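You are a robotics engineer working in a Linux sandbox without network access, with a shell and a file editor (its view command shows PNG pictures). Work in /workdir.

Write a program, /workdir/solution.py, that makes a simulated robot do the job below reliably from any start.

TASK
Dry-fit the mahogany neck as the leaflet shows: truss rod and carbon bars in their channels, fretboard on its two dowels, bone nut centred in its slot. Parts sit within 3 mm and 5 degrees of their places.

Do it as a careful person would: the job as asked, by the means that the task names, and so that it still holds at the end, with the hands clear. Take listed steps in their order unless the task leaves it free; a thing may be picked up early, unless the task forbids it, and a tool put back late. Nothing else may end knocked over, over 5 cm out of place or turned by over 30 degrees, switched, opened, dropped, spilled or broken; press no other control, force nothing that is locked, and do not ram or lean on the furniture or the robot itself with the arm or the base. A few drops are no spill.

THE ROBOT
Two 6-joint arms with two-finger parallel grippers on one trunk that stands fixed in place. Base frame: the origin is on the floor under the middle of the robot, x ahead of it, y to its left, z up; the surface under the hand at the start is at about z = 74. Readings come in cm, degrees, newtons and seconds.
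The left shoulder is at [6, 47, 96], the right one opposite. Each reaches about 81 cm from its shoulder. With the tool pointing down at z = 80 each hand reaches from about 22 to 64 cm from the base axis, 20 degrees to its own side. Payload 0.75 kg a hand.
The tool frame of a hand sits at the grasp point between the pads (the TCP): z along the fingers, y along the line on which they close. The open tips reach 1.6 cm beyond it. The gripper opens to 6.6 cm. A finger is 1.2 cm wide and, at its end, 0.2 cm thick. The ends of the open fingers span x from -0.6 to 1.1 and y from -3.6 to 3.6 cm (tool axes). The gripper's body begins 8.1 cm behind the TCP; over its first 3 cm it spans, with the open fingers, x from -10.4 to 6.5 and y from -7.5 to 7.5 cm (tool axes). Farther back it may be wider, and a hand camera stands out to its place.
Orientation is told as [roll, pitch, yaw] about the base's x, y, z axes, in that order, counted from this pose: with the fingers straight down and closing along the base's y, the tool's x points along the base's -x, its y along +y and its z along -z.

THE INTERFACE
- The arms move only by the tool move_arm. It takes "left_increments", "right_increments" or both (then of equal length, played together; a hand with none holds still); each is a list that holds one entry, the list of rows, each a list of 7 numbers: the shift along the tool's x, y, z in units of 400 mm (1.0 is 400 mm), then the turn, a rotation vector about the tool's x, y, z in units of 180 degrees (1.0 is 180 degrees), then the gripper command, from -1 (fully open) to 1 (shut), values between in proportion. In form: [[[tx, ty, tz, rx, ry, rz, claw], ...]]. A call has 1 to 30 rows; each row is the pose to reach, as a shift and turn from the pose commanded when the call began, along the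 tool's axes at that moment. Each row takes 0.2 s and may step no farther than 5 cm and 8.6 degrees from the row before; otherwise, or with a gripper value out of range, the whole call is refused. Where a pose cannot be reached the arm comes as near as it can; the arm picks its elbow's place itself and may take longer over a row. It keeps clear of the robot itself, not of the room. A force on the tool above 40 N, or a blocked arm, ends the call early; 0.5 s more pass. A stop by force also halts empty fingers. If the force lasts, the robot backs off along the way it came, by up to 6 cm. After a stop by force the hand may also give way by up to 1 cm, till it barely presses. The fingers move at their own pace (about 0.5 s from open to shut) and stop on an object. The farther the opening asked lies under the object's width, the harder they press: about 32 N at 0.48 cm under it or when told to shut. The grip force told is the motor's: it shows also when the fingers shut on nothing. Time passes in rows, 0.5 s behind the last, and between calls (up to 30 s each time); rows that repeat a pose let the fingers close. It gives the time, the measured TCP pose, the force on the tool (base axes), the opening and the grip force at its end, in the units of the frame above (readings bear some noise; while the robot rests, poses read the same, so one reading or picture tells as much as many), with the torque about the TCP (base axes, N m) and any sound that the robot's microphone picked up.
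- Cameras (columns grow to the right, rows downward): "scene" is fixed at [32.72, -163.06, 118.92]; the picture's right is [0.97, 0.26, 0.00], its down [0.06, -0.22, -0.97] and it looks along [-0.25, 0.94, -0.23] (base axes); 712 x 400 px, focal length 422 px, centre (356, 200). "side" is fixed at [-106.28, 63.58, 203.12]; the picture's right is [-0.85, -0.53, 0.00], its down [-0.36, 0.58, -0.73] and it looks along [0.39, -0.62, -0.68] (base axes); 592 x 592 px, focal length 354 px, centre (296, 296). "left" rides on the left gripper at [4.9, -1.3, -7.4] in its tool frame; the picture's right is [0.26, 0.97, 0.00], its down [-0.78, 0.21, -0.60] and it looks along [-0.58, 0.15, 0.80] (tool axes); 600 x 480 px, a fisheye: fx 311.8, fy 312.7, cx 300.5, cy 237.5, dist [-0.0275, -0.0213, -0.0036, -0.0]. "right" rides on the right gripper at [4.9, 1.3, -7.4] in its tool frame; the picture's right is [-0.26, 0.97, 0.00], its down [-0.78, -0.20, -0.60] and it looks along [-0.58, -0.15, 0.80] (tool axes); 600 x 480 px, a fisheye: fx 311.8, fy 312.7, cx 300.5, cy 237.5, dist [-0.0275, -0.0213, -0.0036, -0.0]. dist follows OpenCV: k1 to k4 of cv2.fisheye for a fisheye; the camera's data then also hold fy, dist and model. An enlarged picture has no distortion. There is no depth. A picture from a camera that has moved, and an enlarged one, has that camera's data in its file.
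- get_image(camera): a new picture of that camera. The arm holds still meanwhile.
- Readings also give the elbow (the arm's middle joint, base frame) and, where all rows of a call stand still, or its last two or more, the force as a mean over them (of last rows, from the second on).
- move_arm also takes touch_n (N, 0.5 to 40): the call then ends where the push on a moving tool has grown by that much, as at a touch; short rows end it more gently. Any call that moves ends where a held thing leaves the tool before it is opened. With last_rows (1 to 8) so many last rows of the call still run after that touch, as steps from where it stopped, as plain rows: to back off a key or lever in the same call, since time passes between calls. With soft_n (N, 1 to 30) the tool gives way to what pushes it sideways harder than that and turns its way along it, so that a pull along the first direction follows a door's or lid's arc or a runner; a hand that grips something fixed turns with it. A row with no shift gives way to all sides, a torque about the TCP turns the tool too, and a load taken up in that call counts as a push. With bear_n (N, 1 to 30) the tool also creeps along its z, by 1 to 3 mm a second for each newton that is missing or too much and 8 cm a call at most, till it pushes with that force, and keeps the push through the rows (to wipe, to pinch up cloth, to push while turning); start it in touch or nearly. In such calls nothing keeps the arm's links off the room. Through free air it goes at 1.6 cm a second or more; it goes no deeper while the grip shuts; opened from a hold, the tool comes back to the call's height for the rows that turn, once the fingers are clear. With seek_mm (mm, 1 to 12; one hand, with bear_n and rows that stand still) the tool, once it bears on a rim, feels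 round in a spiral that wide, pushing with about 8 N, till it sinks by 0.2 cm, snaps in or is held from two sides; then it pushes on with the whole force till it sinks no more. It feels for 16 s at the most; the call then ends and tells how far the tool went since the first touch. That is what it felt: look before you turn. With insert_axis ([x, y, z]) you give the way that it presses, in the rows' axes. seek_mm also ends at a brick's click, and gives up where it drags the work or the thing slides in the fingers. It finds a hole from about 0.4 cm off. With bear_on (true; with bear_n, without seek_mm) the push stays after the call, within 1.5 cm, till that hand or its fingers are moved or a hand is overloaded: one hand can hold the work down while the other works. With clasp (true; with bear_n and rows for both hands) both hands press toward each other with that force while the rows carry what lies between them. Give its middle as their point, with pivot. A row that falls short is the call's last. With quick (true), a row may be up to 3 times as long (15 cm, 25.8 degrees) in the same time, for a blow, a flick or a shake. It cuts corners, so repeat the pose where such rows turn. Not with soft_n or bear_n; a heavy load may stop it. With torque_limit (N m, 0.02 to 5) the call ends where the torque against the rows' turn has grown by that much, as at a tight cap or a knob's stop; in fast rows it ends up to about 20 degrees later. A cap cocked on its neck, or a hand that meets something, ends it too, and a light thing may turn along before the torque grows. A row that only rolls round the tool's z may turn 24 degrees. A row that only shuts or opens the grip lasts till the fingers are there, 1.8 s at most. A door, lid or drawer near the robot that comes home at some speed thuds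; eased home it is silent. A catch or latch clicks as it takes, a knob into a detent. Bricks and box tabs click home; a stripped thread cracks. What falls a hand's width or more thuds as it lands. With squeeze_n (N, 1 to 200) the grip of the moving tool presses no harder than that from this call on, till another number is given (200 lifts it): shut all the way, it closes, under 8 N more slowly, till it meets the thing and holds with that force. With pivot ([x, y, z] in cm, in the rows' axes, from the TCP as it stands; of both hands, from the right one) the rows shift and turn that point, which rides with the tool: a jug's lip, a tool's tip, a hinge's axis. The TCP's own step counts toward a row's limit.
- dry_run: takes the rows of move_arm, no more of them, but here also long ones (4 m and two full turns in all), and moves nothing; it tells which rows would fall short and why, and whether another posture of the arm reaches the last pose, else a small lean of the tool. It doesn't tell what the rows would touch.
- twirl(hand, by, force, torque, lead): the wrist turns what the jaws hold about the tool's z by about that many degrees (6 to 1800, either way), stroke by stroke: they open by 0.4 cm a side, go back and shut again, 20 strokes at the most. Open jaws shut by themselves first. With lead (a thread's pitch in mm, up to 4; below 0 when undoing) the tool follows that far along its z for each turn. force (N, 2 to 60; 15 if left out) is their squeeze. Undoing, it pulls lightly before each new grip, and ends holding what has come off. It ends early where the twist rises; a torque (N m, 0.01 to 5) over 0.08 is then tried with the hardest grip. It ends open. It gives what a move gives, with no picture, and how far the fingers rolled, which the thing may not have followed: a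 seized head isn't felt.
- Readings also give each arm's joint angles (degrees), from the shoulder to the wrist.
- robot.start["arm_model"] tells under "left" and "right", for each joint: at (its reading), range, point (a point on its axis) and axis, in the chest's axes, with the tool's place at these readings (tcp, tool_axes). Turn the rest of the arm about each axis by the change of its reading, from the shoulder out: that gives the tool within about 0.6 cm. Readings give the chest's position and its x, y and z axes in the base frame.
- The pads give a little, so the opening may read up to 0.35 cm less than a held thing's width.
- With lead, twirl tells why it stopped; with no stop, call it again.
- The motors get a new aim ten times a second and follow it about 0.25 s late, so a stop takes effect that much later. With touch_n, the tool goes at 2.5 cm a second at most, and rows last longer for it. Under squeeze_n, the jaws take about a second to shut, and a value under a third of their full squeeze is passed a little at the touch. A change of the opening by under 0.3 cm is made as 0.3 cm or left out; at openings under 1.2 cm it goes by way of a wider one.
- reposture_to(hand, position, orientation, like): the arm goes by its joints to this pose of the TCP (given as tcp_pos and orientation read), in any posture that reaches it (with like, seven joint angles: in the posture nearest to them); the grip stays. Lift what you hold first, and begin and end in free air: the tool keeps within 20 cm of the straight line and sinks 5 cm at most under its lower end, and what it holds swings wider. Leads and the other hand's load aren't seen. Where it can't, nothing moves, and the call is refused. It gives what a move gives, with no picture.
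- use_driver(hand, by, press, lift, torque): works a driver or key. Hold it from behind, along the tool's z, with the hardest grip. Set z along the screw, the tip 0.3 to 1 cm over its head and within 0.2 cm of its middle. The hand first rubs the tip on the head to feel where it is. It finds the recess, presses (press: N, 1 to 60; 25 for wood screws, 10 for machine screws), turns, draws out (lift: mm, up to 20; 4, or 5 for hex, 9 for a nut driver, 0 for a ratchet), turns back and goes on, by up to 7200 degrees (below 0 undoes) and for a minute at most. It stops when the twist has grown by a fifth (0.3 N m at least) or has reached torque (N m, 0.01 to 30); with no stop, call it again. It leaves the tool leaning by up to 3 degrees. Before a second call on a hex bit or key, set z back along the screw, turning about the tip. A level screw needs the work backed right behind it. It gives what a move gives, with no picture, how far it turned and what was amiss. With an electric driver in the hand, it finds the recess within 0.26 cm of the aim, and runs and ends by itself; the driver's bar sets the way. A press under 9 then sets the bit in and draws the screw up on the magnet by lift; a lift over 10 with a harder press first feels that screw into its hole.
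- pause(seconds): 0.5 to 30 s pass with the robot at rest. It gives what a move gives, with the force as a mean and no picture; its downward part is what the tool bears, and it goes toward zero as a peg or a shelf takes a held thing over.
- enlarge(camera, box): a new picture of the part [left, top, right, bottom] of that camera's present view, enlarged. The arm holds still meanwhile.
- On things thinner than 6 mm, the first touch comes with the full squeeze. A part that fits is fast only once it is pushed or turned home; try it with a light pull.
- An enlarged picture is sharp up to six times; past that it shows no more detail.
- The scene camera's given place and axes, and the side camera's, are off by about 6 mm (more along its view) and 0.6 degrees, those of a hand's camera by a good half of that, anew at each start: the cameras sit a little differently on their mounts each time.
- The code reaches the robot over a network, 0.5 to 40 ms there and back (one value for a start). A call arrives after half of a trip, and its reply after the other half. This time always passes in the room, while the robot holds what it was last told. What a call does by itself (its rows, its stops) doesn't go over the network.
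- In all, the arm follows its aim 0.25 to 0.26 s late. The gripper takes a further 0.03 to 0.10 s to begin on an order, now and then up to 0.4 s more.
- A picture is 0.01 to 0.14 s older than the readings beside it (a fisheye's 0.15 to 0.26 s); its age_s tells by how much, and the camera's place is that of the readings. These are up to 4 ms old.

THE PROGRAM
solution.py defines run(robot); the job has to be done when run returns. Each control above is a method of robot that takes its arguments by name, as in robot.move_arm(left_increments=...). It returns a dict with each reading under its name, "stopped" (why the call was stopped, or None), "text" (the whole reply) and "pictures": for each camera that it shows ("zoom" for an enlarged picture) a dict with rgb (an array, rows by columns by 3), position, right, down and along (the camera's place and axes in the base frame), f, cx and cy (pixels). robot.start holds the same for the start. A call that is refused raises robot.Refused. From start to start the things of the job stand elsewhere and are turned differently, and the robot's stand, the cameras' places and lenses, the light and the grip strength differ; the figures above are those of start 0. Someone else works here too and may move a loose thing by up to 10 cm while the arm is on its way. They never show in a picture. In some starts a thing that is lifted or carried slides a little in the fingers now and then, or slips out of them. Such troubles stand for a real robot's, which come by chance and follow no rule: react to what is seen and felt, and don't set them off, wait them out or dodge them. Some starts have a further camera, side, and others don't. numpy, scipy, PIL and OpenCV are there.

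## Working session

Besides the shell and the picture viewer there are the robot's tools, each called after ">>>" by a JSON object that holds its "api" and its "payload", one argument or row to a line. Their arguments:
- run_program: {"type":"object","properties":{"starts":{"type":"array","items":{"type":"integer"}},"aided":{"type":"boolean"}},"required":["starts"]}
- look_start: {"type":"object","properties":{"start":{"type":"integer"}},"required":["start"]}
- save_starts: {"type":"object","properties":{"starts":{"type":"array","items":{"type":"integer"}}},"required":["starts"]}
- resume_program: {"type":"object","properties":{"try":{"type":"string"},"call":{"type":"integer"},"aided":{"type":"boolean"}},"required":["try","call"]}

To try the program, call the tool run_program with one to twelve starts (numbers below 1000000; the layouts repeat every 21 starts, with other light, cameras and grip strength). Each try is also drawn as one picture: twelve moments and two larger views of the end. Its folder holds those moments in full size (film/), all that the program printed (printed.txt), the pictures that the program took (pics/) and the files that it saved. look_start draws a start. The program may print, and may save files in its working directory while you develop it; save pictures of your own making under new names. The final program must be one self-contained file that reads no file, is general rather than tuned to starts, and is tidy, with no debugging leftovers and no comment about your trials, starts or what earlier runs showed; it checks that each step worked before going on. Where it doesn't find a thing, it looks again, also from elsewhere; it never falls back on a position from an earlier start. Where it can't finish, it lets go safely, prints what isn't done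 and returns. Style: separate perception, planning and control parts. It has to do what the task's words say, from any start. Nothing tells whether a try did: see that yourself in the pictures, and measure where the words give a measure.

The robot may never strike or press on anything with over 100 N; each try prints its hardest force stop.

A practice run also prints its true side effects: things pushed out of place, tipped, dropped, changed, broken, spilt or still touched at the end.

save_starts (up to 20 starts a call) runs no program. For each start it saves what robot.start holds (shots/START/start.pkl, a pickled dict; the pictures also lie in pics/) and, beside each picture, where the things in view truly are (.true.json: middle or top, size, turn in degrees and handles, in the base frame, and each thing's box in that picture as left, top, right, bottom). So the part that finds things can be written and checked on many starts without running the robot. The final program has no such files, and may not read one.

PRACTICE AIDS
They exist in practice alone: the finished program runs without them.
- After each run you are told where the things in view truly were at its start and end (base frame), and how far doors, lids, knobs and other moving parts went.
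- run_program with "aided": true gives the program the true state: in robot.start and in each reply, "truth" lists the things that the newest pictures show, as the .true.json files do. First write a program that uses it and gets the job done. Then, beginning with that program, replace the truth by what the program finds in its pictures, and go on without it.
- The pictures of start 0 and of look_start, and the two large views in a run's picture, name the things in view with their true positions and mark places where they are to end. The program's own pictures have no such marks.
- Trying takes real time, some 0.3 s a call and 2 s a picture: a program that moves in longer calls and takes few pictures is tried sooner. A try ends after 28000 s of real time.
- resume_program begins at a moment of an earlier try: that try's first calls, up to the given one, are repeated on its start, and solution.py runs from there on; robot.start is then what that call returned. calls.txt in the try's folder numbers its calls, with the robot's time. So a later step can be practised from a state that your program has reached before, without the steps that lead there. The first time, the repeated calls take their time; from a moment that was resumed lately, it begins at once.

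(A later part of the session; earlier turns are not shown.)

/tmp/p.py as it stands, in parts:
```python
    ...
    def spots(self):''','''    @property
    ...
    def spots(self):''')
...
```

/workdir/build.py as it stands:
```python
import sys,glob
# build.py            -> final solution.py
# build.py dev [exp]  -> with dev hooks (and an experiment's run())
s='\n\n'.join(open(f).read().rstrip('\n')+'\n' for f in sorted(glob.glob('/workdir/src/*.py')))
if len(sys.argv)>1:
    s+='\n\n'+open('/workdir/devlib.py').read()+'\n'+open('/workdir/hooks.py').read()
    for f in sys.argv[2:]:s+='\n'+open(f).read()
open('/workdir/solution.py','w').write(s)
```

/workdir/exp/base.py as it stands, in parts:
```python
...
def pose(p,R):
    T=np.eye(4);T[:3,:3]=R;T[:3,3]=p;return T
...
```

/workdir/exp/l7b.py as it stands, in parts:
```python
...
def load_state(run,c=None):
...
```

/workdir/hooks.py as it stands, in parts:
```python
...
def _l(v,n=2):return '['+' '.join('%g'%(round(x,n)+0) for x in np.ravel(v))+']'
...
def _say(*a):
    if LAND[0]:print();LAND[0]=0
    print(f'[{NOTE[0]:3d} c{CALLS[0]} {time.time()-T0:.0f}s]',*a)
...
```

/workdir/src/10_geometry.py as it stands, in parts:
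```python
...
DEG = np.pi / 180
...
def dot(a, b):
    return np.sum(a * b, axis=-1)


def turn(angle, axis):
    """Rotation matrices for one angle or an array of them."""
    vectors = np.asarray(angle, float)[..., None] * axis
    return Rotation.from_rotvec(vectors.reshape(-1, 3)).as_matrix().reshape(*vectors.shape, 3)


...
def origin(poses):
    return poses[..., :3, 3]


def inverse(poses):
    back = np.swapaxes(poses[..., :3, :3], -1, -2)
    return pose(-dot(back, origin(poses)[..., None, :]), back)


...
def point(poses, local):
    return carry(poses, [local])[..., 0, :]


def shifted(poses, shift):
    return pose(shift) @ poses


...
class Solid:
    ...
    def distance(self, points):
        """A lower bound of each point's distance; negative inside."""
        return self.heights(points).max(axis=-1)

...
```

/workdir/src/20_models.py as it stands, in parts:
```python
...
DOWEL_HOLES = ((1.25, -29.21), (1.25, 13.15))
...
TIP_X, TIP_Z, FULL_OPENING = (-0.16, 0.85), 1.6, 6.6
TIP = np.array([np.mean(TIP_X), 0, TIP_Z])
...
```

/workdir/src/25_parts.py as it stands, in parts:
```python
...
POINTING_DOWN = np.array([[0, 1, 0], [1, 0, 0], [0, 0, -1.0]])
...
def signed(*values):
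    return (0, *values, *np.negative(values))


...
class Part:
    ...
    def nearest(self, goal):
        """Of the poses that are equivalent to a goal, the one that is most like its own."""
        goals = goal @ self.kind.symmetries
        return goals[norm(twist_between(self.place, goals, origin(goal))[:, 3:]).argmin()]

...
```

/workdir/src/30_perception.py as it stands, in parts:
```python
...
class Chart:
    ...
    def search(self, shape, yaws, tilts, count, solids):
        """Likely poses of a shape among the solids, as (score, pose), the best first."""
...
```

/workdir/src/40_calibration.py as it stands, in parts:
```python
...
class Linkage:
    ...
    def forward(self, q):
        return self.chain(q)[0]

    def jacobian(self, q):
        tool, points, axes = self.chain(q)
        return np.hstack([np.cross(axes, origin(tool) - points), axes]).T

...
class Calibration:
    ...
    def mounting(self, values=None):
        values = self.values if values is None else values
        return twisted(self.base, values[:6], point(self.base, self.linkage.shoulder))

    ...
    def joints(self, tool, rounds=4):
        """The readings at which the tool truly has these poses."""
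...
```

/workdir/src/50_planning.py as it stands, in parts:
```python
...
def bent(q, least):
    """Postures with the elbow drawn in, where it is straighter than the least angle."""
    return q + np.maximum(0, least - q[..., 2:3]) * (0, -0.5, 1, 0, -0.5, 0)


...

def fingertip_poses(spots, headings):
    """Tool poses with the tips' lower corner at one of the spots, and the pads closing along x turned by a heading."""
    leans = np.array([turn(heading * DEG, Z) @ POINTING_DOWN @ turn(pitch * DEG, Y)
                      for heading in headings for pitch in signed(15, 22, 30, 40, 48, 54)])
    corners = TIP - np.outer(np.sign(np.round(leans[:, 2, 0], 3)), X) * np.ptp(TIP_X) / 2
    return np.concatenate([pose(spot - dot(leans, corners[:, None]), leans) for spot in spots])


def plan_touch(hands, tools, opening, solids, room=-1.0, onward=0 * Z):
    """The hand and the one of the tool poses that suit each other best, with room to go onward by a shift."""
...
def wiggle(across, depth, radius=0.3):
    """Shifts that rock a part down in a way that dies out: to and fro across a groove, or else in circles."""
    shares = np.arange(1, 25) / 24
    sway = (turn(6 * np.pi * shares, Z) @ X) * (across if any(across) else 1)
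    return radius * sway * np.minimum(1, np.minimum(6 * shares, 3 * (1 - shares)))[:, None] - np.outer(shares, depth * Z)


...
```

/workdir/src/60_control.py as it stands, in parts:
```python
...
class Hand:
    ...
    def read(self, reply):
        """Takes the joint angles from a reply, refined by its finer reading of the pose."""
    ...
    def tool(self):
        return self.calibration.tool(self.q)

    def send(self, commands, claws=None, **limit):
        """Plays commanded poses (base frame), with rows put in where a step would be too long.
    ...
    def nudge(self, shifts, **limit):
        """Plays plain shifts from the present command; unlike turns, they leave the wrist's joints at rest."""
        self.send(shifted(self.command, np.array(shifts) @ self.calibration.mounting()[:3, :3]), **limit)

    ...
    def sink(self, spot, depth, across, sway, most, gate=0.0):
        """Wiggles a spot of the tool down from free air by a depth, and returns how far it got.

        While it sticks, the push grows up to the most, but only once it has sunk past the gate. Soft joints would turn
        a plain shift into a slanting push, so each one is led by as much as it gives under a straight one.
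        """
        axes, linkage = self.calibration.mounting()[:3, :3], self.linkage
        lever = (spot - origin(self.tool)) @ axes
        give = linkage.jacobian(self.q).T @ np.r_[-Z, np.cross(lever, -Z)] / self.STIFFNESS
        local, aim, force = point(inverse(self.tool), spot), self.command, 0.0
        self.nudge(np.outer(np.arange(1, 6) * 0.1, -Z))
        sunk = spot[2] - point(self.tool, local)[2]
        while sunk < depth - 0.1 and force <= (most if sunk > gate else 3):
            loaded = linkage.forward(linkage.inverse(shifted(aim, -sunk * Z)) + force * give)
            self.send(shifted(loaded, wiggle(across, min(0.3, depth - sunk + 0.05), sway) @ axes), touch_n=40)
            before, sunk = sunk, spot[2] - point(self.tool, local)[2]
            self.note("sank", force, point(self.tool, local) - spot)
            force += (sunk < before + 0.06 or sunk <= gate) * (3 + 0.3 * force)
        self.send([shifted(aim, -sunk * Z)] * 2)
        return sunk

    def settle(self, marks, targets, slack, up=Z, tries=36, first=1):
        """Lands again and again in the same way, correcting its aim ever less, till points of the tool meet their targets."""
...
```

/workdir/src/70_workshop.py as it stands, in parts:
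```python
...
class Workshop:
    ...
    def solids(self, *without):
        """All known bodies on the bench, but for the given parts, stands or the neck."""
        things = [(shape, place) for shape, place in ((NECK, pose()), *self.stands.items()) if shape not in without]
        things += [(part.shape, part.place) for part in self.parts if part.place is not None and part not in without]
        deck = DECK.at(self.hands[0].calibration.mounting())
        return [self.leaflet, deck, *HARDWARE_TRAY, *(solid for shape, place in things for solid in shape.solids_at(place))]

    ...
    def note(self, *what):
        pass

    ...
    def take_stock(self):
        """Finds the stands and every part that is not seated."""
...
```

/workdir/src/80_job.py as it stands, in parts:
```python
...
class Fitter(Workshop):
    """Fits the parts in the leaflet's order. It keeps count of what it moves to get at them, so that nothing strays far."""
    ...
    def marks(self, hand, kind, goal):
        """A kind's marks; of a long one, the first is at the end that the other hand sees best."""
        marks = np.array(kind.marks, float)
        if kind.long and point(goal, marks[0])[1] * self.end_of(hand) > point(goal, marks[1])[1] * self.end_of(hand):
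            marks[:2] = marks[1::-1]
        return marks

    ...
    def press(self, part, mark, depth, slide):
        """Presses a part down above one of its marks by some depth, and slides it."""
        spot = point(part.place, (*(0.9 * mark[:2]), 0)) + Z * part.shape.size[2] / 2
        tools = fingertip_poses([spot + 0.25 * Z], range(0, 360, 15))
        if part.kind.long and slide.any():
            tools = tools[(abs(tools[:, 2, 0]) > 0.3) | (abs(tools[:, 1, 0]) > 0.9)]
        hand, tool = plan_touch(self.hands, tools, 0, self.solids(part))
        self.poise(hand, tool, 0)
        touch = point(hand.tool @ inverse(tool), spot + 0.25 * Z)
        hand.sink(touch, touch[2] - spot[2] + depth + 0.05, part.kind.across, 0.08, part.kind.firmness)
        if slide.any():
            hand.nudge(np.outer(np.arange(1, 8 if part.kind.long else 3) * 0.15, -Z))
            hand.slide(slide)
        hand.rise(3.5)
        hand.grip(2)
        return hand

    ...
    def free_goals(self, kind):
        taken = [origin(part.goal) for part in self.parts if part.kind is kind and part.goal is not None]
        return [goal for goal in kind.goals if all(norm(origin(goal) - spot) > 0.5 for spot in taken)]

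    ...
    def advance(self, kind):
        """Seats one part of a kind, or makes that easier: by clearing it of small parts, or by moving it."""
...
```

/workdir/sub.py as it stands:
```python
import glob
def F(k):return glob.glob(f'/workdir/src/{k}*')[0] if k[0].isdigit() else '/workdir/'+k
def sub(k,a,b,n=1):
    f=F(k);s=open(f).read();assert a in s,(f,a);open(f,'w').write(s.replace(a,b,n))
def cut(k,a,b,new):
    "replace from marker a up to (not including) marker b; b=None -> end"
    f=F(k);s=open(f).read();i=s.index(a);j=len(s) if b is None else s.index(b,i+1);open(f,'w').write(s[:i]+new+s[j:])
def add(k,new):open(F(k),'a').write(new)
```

```bash
cd /workdir; for r in 045_start212; do echo == $r; grep -v '  look' runs/$r/out.txt | grep -v -E 'cand|found|inspect' | cut -c1-300 | grep -B9 -A1 -E 'HALT' ; grep -v '  look' runs/$r/out.txt | awk '/plan nut/{f=1} f' | grep -E 'Setb|plan|OFFS|inside' | cut -c1-200; done
```

```text
== 045_start212
[155 c524 1295s] hover [-0.03 0 0.04] [-0.05 0.05 0.04]
   sank 0N[0.33 -0.08 0.02]   sank 3N[0.35 -0.12 0.01]
[156 c528 1310s] inside -0.05
      land 13/-55 49/-7 4/-11
[160 c544 1340s] measure dowel sup 0.79/101 x 0.78/40 (1.52 13.07 4.67) y39.8 p-10.9 r0.1 d [0.12 -0.11 0.01][-8.2 -6.7 -0.2] w 0.48 T[1.4 13.1 4.7] y171 t12
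      land 4/-25 46/-53 5/-12
[164 c557 1360s] measure dowel sup 0.91/95 x 0.87/39 (1.37 13.24 4.57) y40.0 p-1.8 r-0.0 d [-0.02 0.03 0.01][0.1 -0.1 0] w 0.48 T[1.3 13.3 4.5] y172 t3
      land 17/-37 17/13 18/-35 8/0 6/-9 6/-13 12/18 13/18 9/-6 16/18 20/15 12/-23 14/-37 13/21 18/-31 14/20 9/-2 11/-25 9/18
[165 c575 1395s] hover [-0.08 0.03 0.02] [-0.11 0.06 0.02]
[166 c577 1399s] HALT left  [-8.3, 7.9, 1.8] ['left hand out of reach, approached as far as the arm can'] tip [1.16 13.13 4.29]
   sank 0N[0.01 0 -0.11]
[167 c578 1400s] HALT left  [2.3, -1.6, 3.1] ['left hand out of reach, approached as far as the arm can'] tip [1.2 13.11 4.28]
   sank 3N[0.06 -0.02 -0.12]
[168 c579 1401s] HALT left  [-5.3, 3.8, 1.9] ['left hand out of reach, approached as far as the arm can'] tip [1.17 13.17 4.28]
Setback: the left arm stopped: left hand out of reach, approached as far as the arm can.
--
[262 c937 2072s] measure dowel sup 0.89/100 x 1.00/32 (1.35 13.22 3.49) y-32.5 p-11.2 r-0.2 d [0.1 0.07 0.69][-9.7 5.6 -2.5] w 2.00 T[1.3 13.3 3.5] y115 t10
[263 c937 2072s] OFFSETS [0 -0.08 0.7] [0.19 0.22 0.67]
      land 20/-138 35/9 9/-3 12/25 18/23 8/-6 6/2   sank 0N[0.16 0.18 -0.21]   sank 3N[0.15 0.17 -0.24]   sank 7N[-0.48 0.04 -1.42]
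[268 c964 2135s] measure dowel sup 0.91/99 x 1.00/34 (1.34 13.14 3.44) y-32.8 p-8.6 r2.1 d [0.09 -0.01 0.64][-6.2 6.3 -2.9] w 2.00 T[1.3 13.2 3.4] y115 t8
[269 c964 2135s] OFFSETS [-0.01 -0.1 0.65] [0.19 0.09 0.63]
      land 21/-95 41/-7 6/3   sank 0N[0.09 0.27 -0.17]   sank 3N[-0.59 0.05 -1.33]
[274 c986 2180s] measure dowel sup 0.84/109 x 1.00/34 (1.33 13.19 3.44) y-30.7 p-8.7 r2.4 d [0.08 0.04 0.64][-6.3 6.5 -0.9] w 2.00 T[1.3 13.2 3.4] y114 t9
[275 c986 2180s] OFFSETS [-0.02 -0.06 0.65] [0.19 0.14 0.63]
      land 9/-72 54/9 11/9 18/-17 13/12 7/-16   sank 0N[-0.01 0.1 -0.36]   sank 3N[-0.01 0.11 -0.36]   sank 7N[0.01 0.12 -0.38]   sank 12N[0.01 0.12 -0.39]   sank 19N[-0.02 0.1 -0.45]
[277 c1002 2227s] HALT right row 3 (right hand): the force on the tool passed its limit at 40 N (the readings are [-1.6, -0.9, 0.9] [] tip [0.57 13.6 3.54]
   sank 27N[-0.97 0.13 -1.53]
[328 c1199 2606s] plan nut right cost 3.7 tip [0 1.18 0.71] z [0 -0.77 -0.64] y [1 0 0] q [15 43 101 61 60 -138] [54 67 42 -54 50 83] to (0.00 15.28 3.40) y90.0
[344 c1261 2736s] inside 0.14
[349 c1272 2774s] OFFSETS [-0.17 0 0.19] [-0.17 -0.02 0.14] [-0.18 -0.09 0.16]
[354 c1285 2799s] OFFSETS [0.17 0.07 0.45] [0.17 0.05 0.41] [0.16 -0.03 0.42]
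[360 c1320 2878s] inside 0.19
[365 c1332 2908s] OFFSETS [-0.28 -0.06 0.38] [-0.28 -0.08 0.33] [-0.29 -0.16 0.35]
[371 c1357 2961s] inside 0.2
[376 c1367 2984s] OFFSETS [-0.33 -0.02 0.19] [-0.33 -0.02 0.16] [-0.34 -0.13 0.17]
[381 c1380 3002s] OFFSETS [0.18 -0.04 0.34] [0.18 -0.03 0.31] [0.17 -0.15 0.32]
[387 c1410 3077s] inside 0.19
[392 c1422 3111s] OFFSETS [-0.38 -0.03 0.22] [-0.38 -0.04 0.17] [-0.39 -0.13 0.19]
[397 c1435 3137s] OFFSETS [0.22 -0.06 0.31] [0.22 -0.07 0.28] [0.21 -0.17 0.29]
[403 c1462 3206s] inside 0.2
[408 c1472 3229s] OFFSETS [-0.23 0.01 0.17] [-0.23 -0.03 0.14] [-0.23 -0.11 0.15]
[413 c1485 3249s] OFFSETS [0.27 0.02 0.47] [0.28 -0.03 0.39] [0.26 -0.11 0.42]
[419 c1518 3326s] inside 0.23
[424 c1528 3346s] OFFSETS [-0.08 0.04 0.14] [-0.08 0.01 0.14] [-0.08 -0.08 0.13]
[429 c1540 3360s] OFFSETS [-0.2 -0.02 -0.01] [-0.2 -0.01 0.02] [-0.19 -0.01 0.01]
Setback: the nut is not where it should be.
[458 c1692 3582s] plan nut left cost 4.2 tip [0.09 1.14 0.68] z [-0.05 -0.71 -0.71] y [1 0 -0.07] q [-54 65 45 50 46 -81] [-54 66 42 50 47 -79] to (0.00 15.28 3.40) y90.0
[474 c1757 3691s] inside 0.19
[479 c1766 3729s] OFFSETS [0.12 0.01 0.01] [0.12 0.03 0] [0.11 0.11 0]
[484 c1779 3755s] OFFSETS [0.17 0 -0.04] [0.17 0 -0.07] [0.16 -0.02 -0.06]
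```

```bash
cd /workdir; grep 'plan dowel' runs/045_start212/out.txt | cut -c1-200; sed -n '574,581p' runs/045_start212/calls.txt | cut -c1-400; grep -h -B3 'out of reach, app' runs/04[2-5]_*/out.txt | grep HALT | cut -c1-170 | head -30; grep -v '  look' runs/045_start212/out.txt | awk '/c1528/{f=1} f' | head -12 | cut -c1-200
```

```text
[140 c466 1195s] plan dowel left cost 2.2 tip [0 -0.18 0.48] z [0 -0.71 -0.71] y [1 0 0] q [-28 49 85 -61 42 110] [-42 66 45 -10 25 19] to (1.25 13.15 2.80) y40.0
[208 c737 1669s] plan dowel right cost 0.2 tip [0 0 0.3] z [0 0 -1] y [1 0 0] q [53 51 65 0 64 124] [3 47 70 -1 63 114] to (1.25 -29.21 2.80) y-20.0
[236 c834 1859s] plan dowel right cost 2.3 tip [0 0.2 0.46] z [0 0.62 -0.79] y [1 0 0] q [44 63 51 40 47 108] [36 62 50 25 35 141] to (1.25 13.15 2.80) y-30.0
574 846.2 s move_arm
575 848.4 s move_arm
576 849.9 s move_arm
577 851.9 s move_arm
578 852.6 s move_arm
579 853.4 s move_arm
580 854.4 s move_arm
581 855.8 s move_arm
[311 c1144 2339s] HALT right  [1.2, 2.6, 15.0] ['right hand out of reach, approached as far as the arm can'] tip [1.15 13.55 3.51]
[392 c1560 3128s] HALT right  [-15.9, -12.9, 8.7] ['right hand out of reach, approached as far as the arm can'] tip [0.89 -6.93 11.72]
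[166 c577 1399s] HALT left  [-8.3, 7.9, 1.8] ['left hand out of reach, approached as far as the arm can'] tip [1.16 13.13 4.29]
[167 c578 1400s] HALT left  [2.3, -1.6, 3.1] ['left hand out of reach, approached as far as the arm can'] tip [1.2 13.11 4.28]
[168 c579 1401s] HALT left  [-5.3, 3.8, 1.9] ['left hand out of reach, approached as far as the arm can'] tip [1.17 13.17 4.28]
[332 c1250 2662s] HALT right  [2.7, 2.9, 17.9] ['right hand out of reach, approached as far as the arm can'] tip [1.42 13.21 4.15]
[333 c1251 2664s] HALT right  [3.7, 3.6, 23.4] ['right hand out of reach, approached as far as the arm can'] tip [1.17 13.12 3.87]
[334 c1252 2665s] HALT right  [2.2, 0.8, 23.9] ['right hand out of reach, approached as far as the arm can'] tip [1.15 13.12 3.82]
[423 c1528 3346s] measure nut sup 0.93/147 x 0.92/85 (-0.08 15.25 3.54) y90.4 p-0.0 r-4.7 d [-0.01 0.03 0.03][0.8 -0.4 0.1] w 0.38 T[-0.2 15.3 3.5] y90 t5
[424 c1528 3346s] OFFSETS [-0.08 0.04 0.14] [-0.08 0.01 0.14] [-0.08 -0.08 0.13]
[428 c1540 3360s] measure nut sup 0.95/285 x 0.90/121 (-0.20 15.26 3.41) y89.8 p0.4 r0.4 d [-0.2 -0.01 0.01][-0.4 0.4 -0.2] w 1.49 T[-0.2 15.3 3.4] y90 t0
[429 c1540 3360s] OFFSETS [-0.2 -0.02 -0.01] [-0.2 -0.01 0.02] [-0.19 -0.01 0.01]
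      land 5/-99 59/34 14/-11 9/-9 14/-21 11/14 16/-6 9/-7 10/10 6/8   sank 0N[0.04 0.07 -0.05]   sank 3N[0.1 0.16 -0.09]
[434 c1575 3423s] measure nut sup 0.56/261 x 0.17/110 (-0.03 15.24 3.40) y90.0 p0.4 r0.5 d [-0.03 -0.04 0][-0.5 0.4 0] w 2.00 T[-0.9 15.2 3.4] y90 t0
Setback: the nut is not where it should be.
[453 c1682 3556s]   cand nut 1.75 q0.95/281 (-0.91 15.22 3.40) y90.0 p0.7 r2.4 
[456 c1692 3580s] inspect nut sup 0.97/236 x 0.96/67 (-0.93 15.24 3.42) y90.0 p0.4 r0.1 d  w 6.59 T[-0.9 15.2 3.4] y90 t0
[457 c1692 3580s] found nut (-0.93 15.24 3.42) y90.0 p0.4 r0.1
[458 c1692 3582s] plan nut left cost 4.2 tip [0.09 1.14 0.68] z [-0.05 -0.71 -0.71] y [1 0 -0.07] q [-54 65 45 50 46 -81] [-54 66 42 50 47 -79] to (0.00 15.28 3.40) y90.0
[462 c1706 3604s] measure nut sup 0.95/290 x 0.83/72 (-0.92 15.25 3.41) y90.2 p0.7 r-1.2 d [0 0.02 -0.01][1.3 0.3 0.2] w 1.46 T[-0.9 15.2 3.4] y90 t0
```

```bash
cd /workdir; cat > exp/st3.py <<'EOF'
import glob,re,numpy as np
for f in sorted(glob.glob('/workdir/runs/04[2345]_start*/out.txt'),key=lambda f:int(f.split('start')[1].split('/')[0])%21):
    o=[];kind=None
    for l in open(f):
        m=re.search(r'(?:measure|plan) (dowel|nut|fretboard|carbon|truss)',l)
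        if m:kind=m[1]
        if 'plan dowel' in l:o.append('|'+re.search(r'\] \[\S+ (\d+ \d+).*\] to',l)[1].replace(' ','/') if 'NONE' not in l else '|NONE')
        elif kind=='dowel' and 'inside' in l:o.append('i'+l.split()[-1])
        elif kind=='dowel' and 'OFFSETS' in l:o.append('%.2f'%float(re.findall(r'\[(.*?)\]',l)[1].split()[2]))
        elif 'Setback' in l and kind=='dowel':o.append('S')
    s=int(f.split('start')[1].split('/')[0])
    if o:print('L%d'%(s%21),s,*o)
EOF
python3 exp/st3.py | cut -c1-200
```

```text
L0 189 |39/86 i1.05 0.13 |55/59 i0.93 0.01
L0 126 |39/86 S |38/86 i-0.09 i0.94 0.05 |55/59 i0.97 0.19 -0.01
L0 210 |39/85 i1.05 -0.03 |63/40 i1.04 -0.01
L1 148 |49/66 i1.25 -0.02 |32/104 |43/83 i1.08 0.10
L1 211 |50/65 i1.08 0.07 |42/80 i1.15 0.09
L1 232 |49/66 i1.12 0.00 |32/105 |42/91 i0.91 -0.02
L1 190 |50/65 i0.95 0.23 0.04 S |NONE S S S S |NONE S
L2 212 |66/45 i-0.05 S |47/70 i0.98 0.25 -0.04 |62/50 i0.75 0.70 0.70 0.65 0.65 0.03
L2 128 |66/45 i0.83 0.37 0.01 |42/93 i1.03 0.53 0.04
L2 107 |66/45 i0.78 0.50 0.49 0.40 0.38 0.35 S 0.35 0.22 0.00 |43/93 i0.89 0.45 0.00
L2 191 |66/46 i-0.01 i-0.0 i0.94 0.31 0.27 0.00 |42/93 i0.73 0.63 -0.01
L3 129 |34/96 i1.11 0.15 |47/74 i1.08 -0.01
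L3 108 |34/96 i0.92 -0.03 |47/74 i1.01 0.00
L4 130 |45/73 i0.92 0.24 0.02 |61/51 i0.95 0.27 0.01
L4 193 |45/74 i1.06 0.13 |60/52 i0.82 0.54 0.02
L4 214 |45/74 i0.9 -0.06 |60/52 i1.06 0.21 0.00
L5 131 |65/44 i0.9 0.73 0.52 0.53 0.00 |44/86 i1.04 -0.01
L5 215 |44/86 i1.04 -0.01 |66/44 i0.89 0.37 0.29 -0.02
L5 110 |44/86 i1.05 -0.02 |65/45 i0.88 0.37 0.36 0.36 0.13
L6 195 |53/58 i0.97 0.27 0.00 |43/91 i0.94 0.34 0.08
L6 132 |53/58 i0.9 0.30 -0.03 |44/91 i0.93 0.27 0.01
L6 216 |53/58 i1.11 0.16 |43/91 i0.89 -0.01
L7 280 |54/57 i1.0 0.15 |68/41 S |49/88 |68/42 i1.03 0.31 0.32 0.30 0.33 0.29 S 0.32 0.33 0.29 S 0.03
L7 154 |54/56 i1.04 0.21 0.01 |68/42 i0.86 0.00
L7 259 |54/57 i0.95 0.24 0.02 |68/42 i0.91 0.00
L7 133 |54/56 i1.18 0.01 |68/43 S |49/88 |68/43 i0.92 0.39 0.04
L7 112 |54/56 i1.17 0.02 |68/42 i0.96 0.00
L7 238 |54/57 i1.21 0.42 0.00 |68/42 i0.84 -0.01
L7 217 |53/57 i1.06 0.06 |68/42 i0.94 0.00
L7 175 |54/57 i1.09 0.15 |68/42 i-0.0 i0.89 0.00
L7 301 |54/57 i1.14 0.04 |68/43 i0.79 -0.01
L8 134 |38/90 i1.01 -0.04 |56/57 i0.92 0.00
L8 218 |38/90 i1.08 -0.03 |56/57 i1.11 -0.01
L10 220 |32/98 i0.96 0.00 |55/59 i0.78 -0.01
L10 115 |32/99 i1.0 0.13 |55/60 i0.83 -0.01
L12 117 |32/98 i1.08 0.16 |54/57 i1.0 0.13
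L13 202 |28/106 i1.06 -0.02 |49/65 i1.1 0.08
L13 139 |28/106 i1.1 -0.01 |49/66 i1.0 0.17
L16 121 |48/69 i-0.04 i1.13 0.03 |57/55 i1.0 0.00
L17 206 |42/79 i1.06 -0.01 |66/44 i1.01 0.43 0.01
L18 123 |38/88 i1.18 0.48 0.04 |63/42 i0.04 i1.05 -0.01
L20 125 |33/97 i0.99 -0.02 |48/74 i0.83 0.35 0.01
```

```bash
cd /workdir; ls runs/045_start280/dbg/state_*; cat > /tmp/e3.py <<'EOF'
from sub import *
sub('50','''    """Postures with the elbow drawn in, where it is straighter than the least angle."""
    return q + np.maximum(0, least - q[..., 2:3]) * (0, -0.5, 1, 0, -0.5, 0)
''','''    """Postures with the elbow drawn in, where it is straighter than the least angle, and the shoulder short of its stop."""
    q = q + np.maximum(0, least - q[..., 2:3]) * (0, -0.5, 1, 0, -0.5, 0)
    return q - np.maximum(0, q[..., 1:2] - 69.8 * DEG) * (0, 1, 0, 0, 0, 0)
''')
cut('60','        While it sticks, the push grows','        self.send([shifted(aim, -sunk * Z)] * 2)','''        While it sticks, the push grows up to the most, but only once it has sunk past the gate. Soft joints would turn
        a plain shift into a slanting push, so each one is led by as much as it gives under a straight one, and what
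        drift is left is steered against.
        """
        axes, linkage = self.calibration.mounting()[:3, :3], self.linkage
        lever = (spot - origin(self.tool)) @ axes
        give = linkage.jacobian(self.q).T @ np.r_[-Z, np.cross(lever, -Z)] / self.STIFFNESS
        local, aim, force = point(inverse(self.tool), spot), self.command, 0.0
        self.nudge(np.outer(np.arange(1, 6) * 0.1, -Z))
        sunk, steering = spot[2] - point(self.tool, local)[2], 0 * Z
        while sunk < depth - 0.1 and force <= (most if sunk > gate else 3):
            drift = (point(self.tool, local) - spot) * (1, 1, 0)
            steering = np.clip(steering - 0.7 * (drift - np.clip(drift, -0.05, 0.05)), -0.4, 0.4)
            loaded = linkage.forward(linkage.inverse(shifted(aim, (steering - sunk * Z) @ axes)) + force * give)
            self.send(shifted(loaded, wiggle(across, min(0.3, depth - sunk + 0.05), sway) @ axes), touch_n=40)
            before, sunk = sunk, spot[2] - point(self.tool, local)[2]
            self.note("sank", force, point(self.tool, local) - spot)
            force += (sunk < before + 0.06 or sunk <= gate) * (3 + 0.3 * force)
''')
sub('60','self.send([shifted(aim, -sunk * Z)] * 2)','self.send([shifted(aim, (steering - sunk * Z) @ axes)] * 2)')
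EOF
export OPENBLAS_NUM_THREADS=1; PYTHONPATH=. python3 /tmp/e3.py
cat > exp/prs.py <<'EOF'
def _work(self):
    self.take_stock()
    part=[p for p in self.parts if p.kind is DOWEL_KIND and p.goal is None][0];goal=part.nearest(self.free_goals(DOWEL_KIND)[0])
    try:
        self.advance(DOWEL_KIND)
        part.goal=None
        for k in range(6):
            h=self.press(part,np.array(DOWEL_KIND.marks[0],float),0.3,0*Z);_say('q',_l(h.q/DEG,0),h.side,_l(h.tool[:3,2]),_l(h.tool[:3,1]))
    except Trouble as e:print('Setback',e)
    return []
Fitter.work=_work
EOF
python3 build.py dev exp/prs.py
```

```text
runs/045_start280/dbg/state_1176.pkl
runs/045_start280/dbg/state_1378.pkl
runs/045_start280/dbg/state_1390.pkl
runs/045_start280/dbg/state_1405.pkl
runs/045_start280/dbg/state_1423.pkl
runs/045_start280/dbg/state_1439.pkl
runs/045_start280/dbg/state_153.pkl
runs/045_start280/dbg/state_1586.pkl
runs/045_start280/dbg/state_1673.pkl
runs/045_start280/dbg/state_1717.pkl
runs/045_start280/dbg/state_256.pkl
runs/045_start280/dbg/state_494.pkl
runs/045_start280/dbg/state_597.pkl
runs/045_start280/dbg/state_675.pkl
runs/045_start280/dbg/state_825.pkl
runs/045_start280/dbg/state_864.pkl
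```

```bash
cd /workdir; echo /workdir/runs/045_start280/dbg/state_1176.pkl > resume.txt; cat mockall.sh
```

```text
#!/bin/bash
# mockall.sh layouts...
export OPENBLAS_NUM_THREADS=1;mkdir -p /tmp/m
echo $@ | tr ' ' '\n' | xargs -P2 -I{} sh -c 'timeout 250 python3 mock.py {} quiet > /tmp/m/{}.txt 2>&1'
for i in $@; do echo "L$i $(tail -n1 /tmp/m/$i.txt | sed 's/.*seated//; s/, //g' | cut -c1-100) $(grep -E 'room 0.[0-3]|Setb|RAKE|PULL' /tmp/m/$i.txt | sed -E 's/^\[[^]]*\] //' | tr '\n' ';' | cut -c1-90) $(grep -E "plan ${P:-nut}" /tmp/m/$i.txt | sed -E 's/^.*plan [a-z]+ //; s/ tip .* z / /; s/ q .*//; s/([[ (-])0\./\1./g' | tr '\n' ';')"; done | cut -c1-200
```

>>> {"api": "resume_program", "payload": {
  "try": "045_start280",
  "call": 1176
}}

```text
start 280: the program ran to its end; ended at 2175 s after 146 calls; force stops 0; side effects: none; picture: runs/048_start280/film.png
truly, at the start (base frame, cm): blue truss rod middle [54.5, -22.0, 75.8], turned -87.0 degrees; carbon bar middle [46.1, -22.5, 75.7], turned -87.0 degrees; carbon bar middle [50.3, -22.3, 75.7], turned -87.0 degrees; dotted fretboard middle [74.9, -28.7, 75.7], turned -86.0 degrees; black dowel middle [47.6, 2.5, 74.9], turned -54.0 degrees; black dowel middle [48.1, -21.7, 74.9], turned 15.0 degrees; bone top nut middle [47.4, 16.9, 74.6], turned 24.0 degrees; dowel block middle [49.5, 9.0, 75.0], turned -90.0 degrees; rod rest middle [50.3, -22.3, 74.8], turned -87.0 degrees; mahogany neck middle [63.0, -15.4, 76.0], turned -90.0 degrees; gold speed knob middle [47.7, -57.3, 76.5], turned 90.0 degrees; brown pickup box lid flap middle [59.5, 31.2, 74.1], turned to 0.0 degrees (shut 90.0, open 0.0); gold speed knob middle [53.5, -57.3, 76.5], turned 90.0 degrees; brown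 pickup box right lid wing middle [48.3, 40.7, 74.1], turned to 0.0 degrees (shut 90.0, open 0.0); gold speed knob middle [47.7, -62.5, 76.5], turned 90.0 degrees
truly, at the end (base frame, cm): blue truss rod middle [63.0, -25.8, 76.6], turned -90.0 degrees; carbon bar middle [61.9, -23.8, 76.7], turned -90.0 degrees; carbon bar middle [64.2, -23.9, 76.7], turned -90.0 degrees; dotted fretboard middle [74.9, -28.7, 75.7], turned -86.0 degrees; black dowel middle [64.3, -2.2, 76.8], turned 104.0 degrees; bone top nut middle [47.4, 16.9, 74.6], turned 24.0 degrees; mahogany neck middle [63.0, -15.4, 76.0], turned -90.0 degrees; dowel block middle [49.5, 9.0, 75.0], turned -90.0 degrees; rod rest middle [50.1, -22.3, 74.8], turned -86.0 degrees; neck leaflet middle [91.8, -9.5, 87.3], turned -88.0 degrees; fretboard rest middle [74.9, -28.7, 74.7], turned -86.0 degrees; brown pickup box lid flap middle [59.5, 31.2, 74.1], turned to 0.0 degrees (shut 90.0, open 0.0); brown pickup box lid middle [59.5, 41.0, 74.1], turned to 0.0 degrees (shut 90.0, open 0.0); brown pickup box left lid wing middle [70.7, 40.7, 74.1], turned to 0.0 degrees (shut 90.0, open 0.0)
truly, parts that move: brown pickup box lid flap turns from 90 (shut) to 0 (open) degrees: 0 at the start, 0 to 0 on the way, 0 at the end; brown pickup box right lid wing turns from 90 (shut) to 0 (open) degrees: 0 at the start, 0 to 0 on the way, 0 at the end; brown pickup box right back ear turns from 90 (shut) to 0 (open) degrees: 0 at the start, 0 to 0 on the way, 0 at the end; brown pickup box right side turns from 90 (shut) to 0 (open) degrees: 0 at the start, 0 to 0 on the way, 0 at the end; brown pickup box lid turns from 90 (shut) to 0 (open) degrees: 0 at the start, 0 to 0 on the way, 0 at the end; brown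 pickup box left lid wing turns from 90 (shut) to 0 (open) degrees: 0 at the start, 0 to 0 on the way, 0 at the end; brown pickup box back wall turns from 90 (shut) to 0 (open) degrees: -0 at the start, -0 to -0 on the way, -0 at the end; brown pickup box left back ear turns from 90 (shut) to 0 (open) degrees: 0 at the start, 0 to 0 on the way, 0 at the end
```

```bash
cd /workdir; rm -f resume.txt; grep -v '  look' runs/048_start280/out.txt | cut -c1-330
```

```text
[  4 c1188 1331s] measure dowel sup 0.97/98 x 1.00/36 (1.26 13.15 3.11) y116.5 p3.9 r-0.1 d [0.01 0 0.31][-1.7 3.5 -3.5] w 6.57 
[  5 c1188 1331s] hover [-0.05 -0.03 0.31] [0.07 0.02 0.31]
      land 29/-127 23/34 3/18 2/15 1/16 10/-7 5/4   sank 0N[0.06 0.1 -0.17]   sank 3N[0.04 0.07 -0.16]   sank 7N[0.06 0.07 -0.16]   sank 12N[0.05 0.03 -0.15]   sank 19N[-0.09 -0.07 -0.51]
[ 10 c1218 1407s] measure dowel sup 0.95/74 x 0.94/36 (1.26 13.21 2.81) y116.1 p2.6 r0.1 d [0.01 0.06 0.01][-1.3 2.2 -3.9] w 1.99 
[ 11 c1218 1407s] hover [-0.02 0.04 0.01] [0.05 0.08 0.01]
      land 9/-76 67/-20 12/-12 16/5 11/-24 14/13 13/10 11/9 14/-35 9/8   sank 0N[0.02 0.17 -0.01]   sank 3N[-0.38 0.2 -0.61]
[ 12 c1237 1445s] q [40 65 41 -18 29 -155] right [0.65 0.37 -0.67] [0.5 -0.87 0]
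      land 28/-130 86/6 24/29 23/26 11/12 20/-11 15/10 9/-13   sank 0N[-0.1 0.19 -0.67]
[ 13 c1253 1470s] q [40 64 43 -18 29 -155] right [0.65 0.37 -0.67] [0.5 -0.87 0]
      land 20/-99 19/-33 21/6 18/-12 10/-14 6/5   sank 0N[-0.16 0.33 -0.25]   sank 0N[-0.29 0.32 -0.61]
[ 14 c1268 1499s] q [40 65 43 -18 27 -155] right [0.65 0.38 -0.66] [0.5 -0.87 -0.01]
      land 10/-103 93/69 11/-6 2/-21 7/1   sank 0N[-0.05 0.34 -0.67]
[ 15 c1281 1522s] q [40 67 38 -17 31 -156] right [0.64 0.37 -0.67] [0.5 -0.87 0]
      land 6/-118 65/8 14/6 26/-81 16/14 24/22 31/36 28/35 12/22 6/6   sank 0N[-0.17 0.21 -0.37]   sank 0N[-0.15 0.29 -0.61]
[ 16 c1300 1560s] q [40 66 40 -18 29 -155] right [0.65 0.38 -0.66] [0.5 -0.87 -0.01]
      land 11/-145 73/64 12/3 11/-5 12/8 9/7 7/-34 9/-40 8/9   sank 0N[0.05 0.03 -0.03]   sank 3N[0.05 0 -0.03]   sank 7N[0.06 -0.02 -0.02]   sank 12N[0.08 -0.04 -0.02]   sank 19N[0 -0.1 -0.07]   sank 27N[-0.44 0 -0.55]
[ 17 c1322 1625s] q [40 65 40 -18 30 -155] right [0.64 0.37 -0.67] [0.49 -0.87 -0.01]
All parts are seated.
[ 17 c1322 1625s] END
```

```bash
cd /workdir; grep -n "TIP_X\b.*=\|^FINGER\b\|^TIP" -A1 src/20_models.py | head -12; cat > /tmp/e4.py <<'EOF'
from sub import *
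cut('50','def fingertip_poses','    return np.concatenate([pose(spot - dot(leans','''def fingertip_poses(spots, headings, axis=Y):
    """Tool poses that lean about an axis of the tool, with the lowest edge of the shut tips at one of the spots.

    The pads close along x turned by one of the headings.
    """
    leans = np.array([turn(heading * DEG, Z) @ POINTING_DOWN @ turn(lean * DEG, axis)
                      for heading in headings for lean in signed(15, 22, 30, 40, 48, 54)])
    corners = TIP - np.sign(np.round(leans[:, 2], 3)) * (np.ptp(TIP_X) / 2, 0.12, 0)
''')
sub('80','''        """Presses a part down above one of its marks by some depth, and slides it."""
''','''        """Presses a part down above one of its marks by some depth, and slides it.

        The tips meet a dowel with their long edge, since a corner would slip off it.
        """
''')
sub('80','tools = fingertip_poses([spot + 0.25 * Z], range(0, 360, 15))','tools = fingertip_poses([spot + 0.25 * Z], range(0, 360, 15), X if part.kind is DOWEL_KIND else Y)')
EOF
export OPENBLAS_NUM_THREADS=1; PYTHONPATH=. python3 /tmp/e4.py; python3 build.py dev exp/prs.py;  echo /workdir/runs/045_start280/dbg/state_1176.pkl > resume.txt
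cat > exp/q6.py <<'EOF'
exec(open('/workdir/exp/l7b.py').read().split("if __name__")[0])
for run in ('045_start280','045_start212','045_start215','044_start206','042_start123','045_start210','045_start216','042_start125'):
  w=load_state(run,9999)
  for p in w.parts[5:]:p.place=p.earlier=None
  for k,(x,y) in enumerate(DOWEL_HOLES):
    o=[]
    for ax in (Y,X):
        try:
            h,t=plan_touch(w.hands,fingertip_poses([np.array([x,y,3.7+.25])],range(0,360,15),ax),0,[s for s in w.solids() if s.distance(np.array([[x,y,3.5]])).min()>0])
            o+=[h.side,_l(h.calibration.joints(t)/DEG,0),'lean %.0f'%(np.arccos(-t[2,2])/DEG)]
        except OutOfReach:o+=['none']
    print(run,k,*o)
EOF
python3 exp/q6.py
```

```text
241:TIP_X, TIP_Z, FULL_OPENING = (-0.16, 0.85), 1.6, 6.6
242:TIP = np.array([np.mean(TIP_X), 0, TIP_Z])
243:FINGER = (Solid([(x, y, z) for xs, ys, z in ((TIP_X, (0, 0.16), TIP_Z), ((-1.55, 1.7), (0.33, 2.0), -2.6))
244-                 for x in xs for y in ys]),Traceback (most recent call last):
  File "/workdir/exp/q6.py", line 10, in <module>
    o+=[h.side,_l(h.calibration.joints(t)/DEG,0),'lean %.0f'%(np.arccos(-t[2,2])/DEG)]
               ^^
NameError: name '_l' is not defined. Did you mean: '_f'?
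```

>>> {"api": "resume_program", "payload": {
  "try": "045_start280",
  "call": 1176
}}

```text
start 280: the program ran to its end; ended at 2282 s after 158 calls; force stops 0; side effects: none; picture: runs/049_start280/film.png
truly, at the start (base frame, cm): blue truss rod middle [54.5, -22.0, 75.8], turned -87.0 degrees; carbon bar middle [46.1, -22.5, 75.7], turned -87.0 degrees; carbon bar middle [50.3, -22.3, 75.7], turned -87.0 degrees; dotted fretboard middle [74.9, -28.7, 75.7], turned -86.0 degrees; black dowel middle [47.6, 2.5, 74.9], turned -54.0 degrees; black dowel middle [48.1, -21.7, 74.9], turned 15.0 degrees; bone top nut middle [47.4, 16.9, 74.6], turned 24.0 degrees; dowel block middle [49.5, 9.0, 75.0], turned -90.0 degrees; rod rest middle [50.3, -22.3, 74.8], turned -87.0 degrees; mahogany neck middle [63.0, -15.4, 76.0], turned -90.0 degrees; gold speed knob middle [47.7, -57.3, 76.5], turned 90.0 degrees; brown pickup box lid flap middle [59.5, 31.2, 74.1], turned to 0.0 degrees (shut 90.0, open 0.0); gold speed knob middle [53.5, -57.3, 76.5], turned 90.0 degrees; brown pickup box right lid wing middle [48.3, 40.7, 74.1], turned to 0.0 degrees (shut 90.0, open 0.0); gold speed knob middle [47.7, -62.5, 76.5], turned 90.0 degrees
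truly, at the end (base frame, cm): blue truss rod middle [63.0, -25.9, 76.6], turned -90.0 degrees; carbon bar middle [61.9, -24.0, 76.7], turned -90.0 degrees; carbon bar middle [64.1, -24.0, 76.7], turned -90.0 degrees; dotted fretboard middle [74.9, -28.7, 75.7], turned -86.0 degrees; black dowel middle [64.2, -2.4, 76.8], turned 105.0 degrees; bone top nut middle [47.4, 16.9, 74.6], turned 24.0 degrees; mahogany neck middle [63.0, -15.5, 76.0], turned -90.0 degrees; dowel block middle [49.5, 9.0, 75.0], turned -90.0 degrees; rod rest middle [50.1, -22.3, 74.8], turned -86.0 degrees; neck leaflet middle [91.8, -9.5, 87.3], turned -88.0 degrees; fretboard rest middle [74.9, -28.7, 74.7], turned -86.0 degrees; brown pickup box lid flap middle [59.5, 31.2, 74.1], turned to 0.0 degrees (shut 90.0, open 0.0); brown pickup box right lid wing middle [48.3, 40.7, 74.1], turned to 0.0 degrees (shut 90.0, open 0.0)
truly, parts that move: brown pickup box lid flap turns from 90 (shut) to 0 (open) degrees: 0 at the start, 0 to 0 on the way, 0 at the end; brown pickup box right lid wing turns from 90 (shut) to 0 (open) degrees: 0 at the start, 0 to 0 on the way, 0 at the end; brown pickup box right back ear turns from 90 (shut) to 0 (open) degrees: 0 at the start, 0 to 0 on the way, 0 at the end; brown pickup box right side turns from 90 (shut) to 0 (open) degrees: 0 at the start, 0 to 0 on the way, 0 at the end; brown pickup box lid turns from 90 (shut) to 0 (open) degrees: 0 at the start, 0 to 0 on the way, 0 at the end; brown pickup box left lid wing turns from 90 (shut) to 0 (open) degrees: 0 at the start, 0 to 0 on the way, 0 at the end; brown pickup box back wall turns from 90 (shut) to 0 (open) degrees: -0 at the start, -0 to -0 on the way, -0 at the end
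```

```bash
cd /workdir; rm -f resume.txt; grep -v '  look' runs/049_start280/out.txt | cut -c1-330; sed -i 's/_l(h.calibration.joints(t)\/DEG,0)/(h.calibration.joints(t)\/DEG).round().astype(int).tolist()/' exp/q6.py; export OPENBLAS_NUM_THREADS=1; python3 exp/q6.py
```

```text
[  4 c1188 21s] measure dowel sup 0.98/107 x 1.00/38 (1.26 13.14 3.12) y117.5 p3.6 r0.6 d [0.01 -0.01 0.32][-2.3 2.9 -2.5] w 6.57 
[  5 c1188 21s] hover [-0.03 -0.04 0.33] [0.06 0.03 0.32]
      land 25/-85 4/13   sank 0N[0.02 0.14 -0.1]   sank 0N[-0.01 0.18 -0.09]   sank 3N[-0.11 0.14 -0.11]   sank 7N[-0.1 0.16 -0.12]   sank 12N[-0.15 0.17 -0.12]   sank 19N[-0.27 0.12 -0.41]
[ 10 c1213 99s] measure dowel sup 0.93/76 x 1.00/38 (1.22 13.14 2.80) y116.1 p-0.9 r-2.0 d [-0.03 -0.01 0][2.1 0.2 -3.9] w 1.99 
[ 11 c1213 99s] hover [-0.03 0.03 0] [-0.03 -0.04 0]
      land 21/-150 66/16 19/18 11/3 20/-44 11/18 12/1 10/3 13/10 16/-24 12/16 14/17 9/8   sank 0N[0.16 0.1 -0.09]   sank 3N[0.13 0.08 -0.1]   sank 7N[0.1 0.05 -0.09]   sank 12N[0.05 0.02 -0.08]   sank 19N[0.04 -0.03 -0.08]   sank 27N[-0.03 -0.11 -0.11]
[ 12 c1239 184s] q [40 63 44 -18 28 115] right [0.65 0.37 -0.67] [0.58 0.32 0.75]
      land 23/-84 20/14 5/15 2/-6   sank 0N[0.13 0.13 -0.27]   sank 3N[0.12 0.13 -0.29]   sank 7N[0 0.02 -0.23]   sank 12N[0.01 0 -0.24]   sank 19N[0 -0.03 -0.21]   sank 27N[-0.05 -0.11 -0.22]
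[ 13 c1256 248s] q [39 63 45 -17 27 114] right [0.65 0.37 -0.67] [0.58 0.34 0.75]
      land 12/-114 59/12 12/15 15/-3 11/-1 10/-34 5/-18 11/14 3/14   sank 0N[0.05 0.09 -0.02]   sank 3N[0.09 0.1 -0.07]   sank 7N[0.09 0.07 -0.07]   sank 12N[0.1 0.04 -0.06]   sank 19N[0.09 0 -0.05]   sank 27N[0.08 -0.06 -0.01]
[ 14 c1278 318s] q [39 64 44 -18 27 115] right [0.65 0.38 -0.66] [0.57 0.32 0.75]
      land 7/-69 41/2 24/-5 9/-25 7/7   sank 0N[0.07 0.08 -0.1]   sank 0N[0.05 0.06 -0.07]   sank 3N[0.07 0.03 -0.1]   sank 7N[0.07 0 -0.11]   sank 12N[0.08 -0.04 -0.1]   sank 19N[0.08 -0.04 -0.1]   sank 27N[0.08 -0.08 -0.08]
[ 15 c1297 391s] q [39 64 43 -17 28 114] right [0.65 0.37 -0.67] [0.58 0.33 0.75]
      land 6/-58 69/17 6/4   sank 0N[0.11 0.11 -0.08]   sank 3N[0.07 0.09 -0.09]   sank 7N[0.06 0.06 -0.1]   sank 12N[0.09 0.04 -0.1]   sank 19N[0.06 -0.01 -0.11]   sank 27N[0.03 -0.06 -0.08]
[ 16 c1313 450s] q [39 64 43 -17 30 113] right [0.64 0.36 -0.68] [0.59 0.34 0.73]
      land 10/-106 31/7 22/-75 15/14 10/12 13/13 25/23 4/14   sank 0N[0.09 0.13 0]   sank 3N[0.09 0.1 -0.02]   sank 7N[0.08 0.08 -0.02]   sank 12N[0.06 0.07 -0.02]   sank 19N[0.03 0.03 -0.01]   sank 27N[0.04 -0.03 -0.05]
[ 17 c1334 521s] q [40 62 47 -20 26 116] right [0.66 0.38 -0.65] [0.57 0.32 0.76]
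All parts are seated.
[ 17 c1334 521s] END
045_start280 0 right [3, 50, 63, -3, 54, 7] lean 15 right [3, 48, 67, -3, 52, 97] lean 15
045_start280 1 right [40, 68, 41, -19, 27, -155] lean 48 right [39, 67, 42, -18, 26, 115] lean 48
045_start212 0 right [3, 46, 70, -1, 64, 124] lean 0 right [3, 46, 70, -1, 64, 124] lean 0
045_start212 1 right [42, 66, 36, -9, 49, -162] lean 30 right [39, 65, 38, 4, 47, 83] lean 30
045_start215 0 right [2, 47, 67, 0, 66, 118] lean 0 right [2, 47, 67, 0, 66, 118] lean 0
045_start215 1 right [38, 60, 52, 9, 31, -17] lean 40 right [38, 66, 36, 5, 50, 77] lean 30
044_start206 0 right [4, 45, 72, -5, 60, 109] lean 0 right [4, 45, 72, -5, 60, 109] lean 0
044_start206 1 right [41, 66, 35, -1, 47, -6] lean 30 right [41, 64, 41, -1, 43, 84] lean 30
042_start123 0 right [3, 37, 87, -1, 54, -101] lean 0 right [3, 37, 87, -1, 54, -101] lean 0
042_start123 1 right [43, 60, 44, 1, 52, -2] lean 22 right [43, 58, 48, 1, 49, 87] lean 22
045_start210 0 right [2, 38, 86, 2, 56, 108] lean 0 right [2, 38, 86, 2, 56, 108] lean 0
045_start210 1 right [42, 60, 44, 4, 53, -4] lean 22 right [41, 59, 47, 3, 51, 87] lean 22
045_start216 0 right [26, 47, 69, -4, 65, 117] lean 0 right [26, 47, 69, -4, 65, 117] lean 0
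045_start216 1 left [-32, 52, 58, 2, 67, -122] lean 0 left [-32, 52, 58, 2, 67, -122] lean 0
042_start125 0 right [-3, 31, 99, -1, 50, 31] lean 0 right [-3, 31, 99, -1, 50, 31] lean 0
042_start125 1 right [43, 49, 65, 0, 51, 1] lean 15 right [43, 48, 68, -1, 49, -88] lean 15
```

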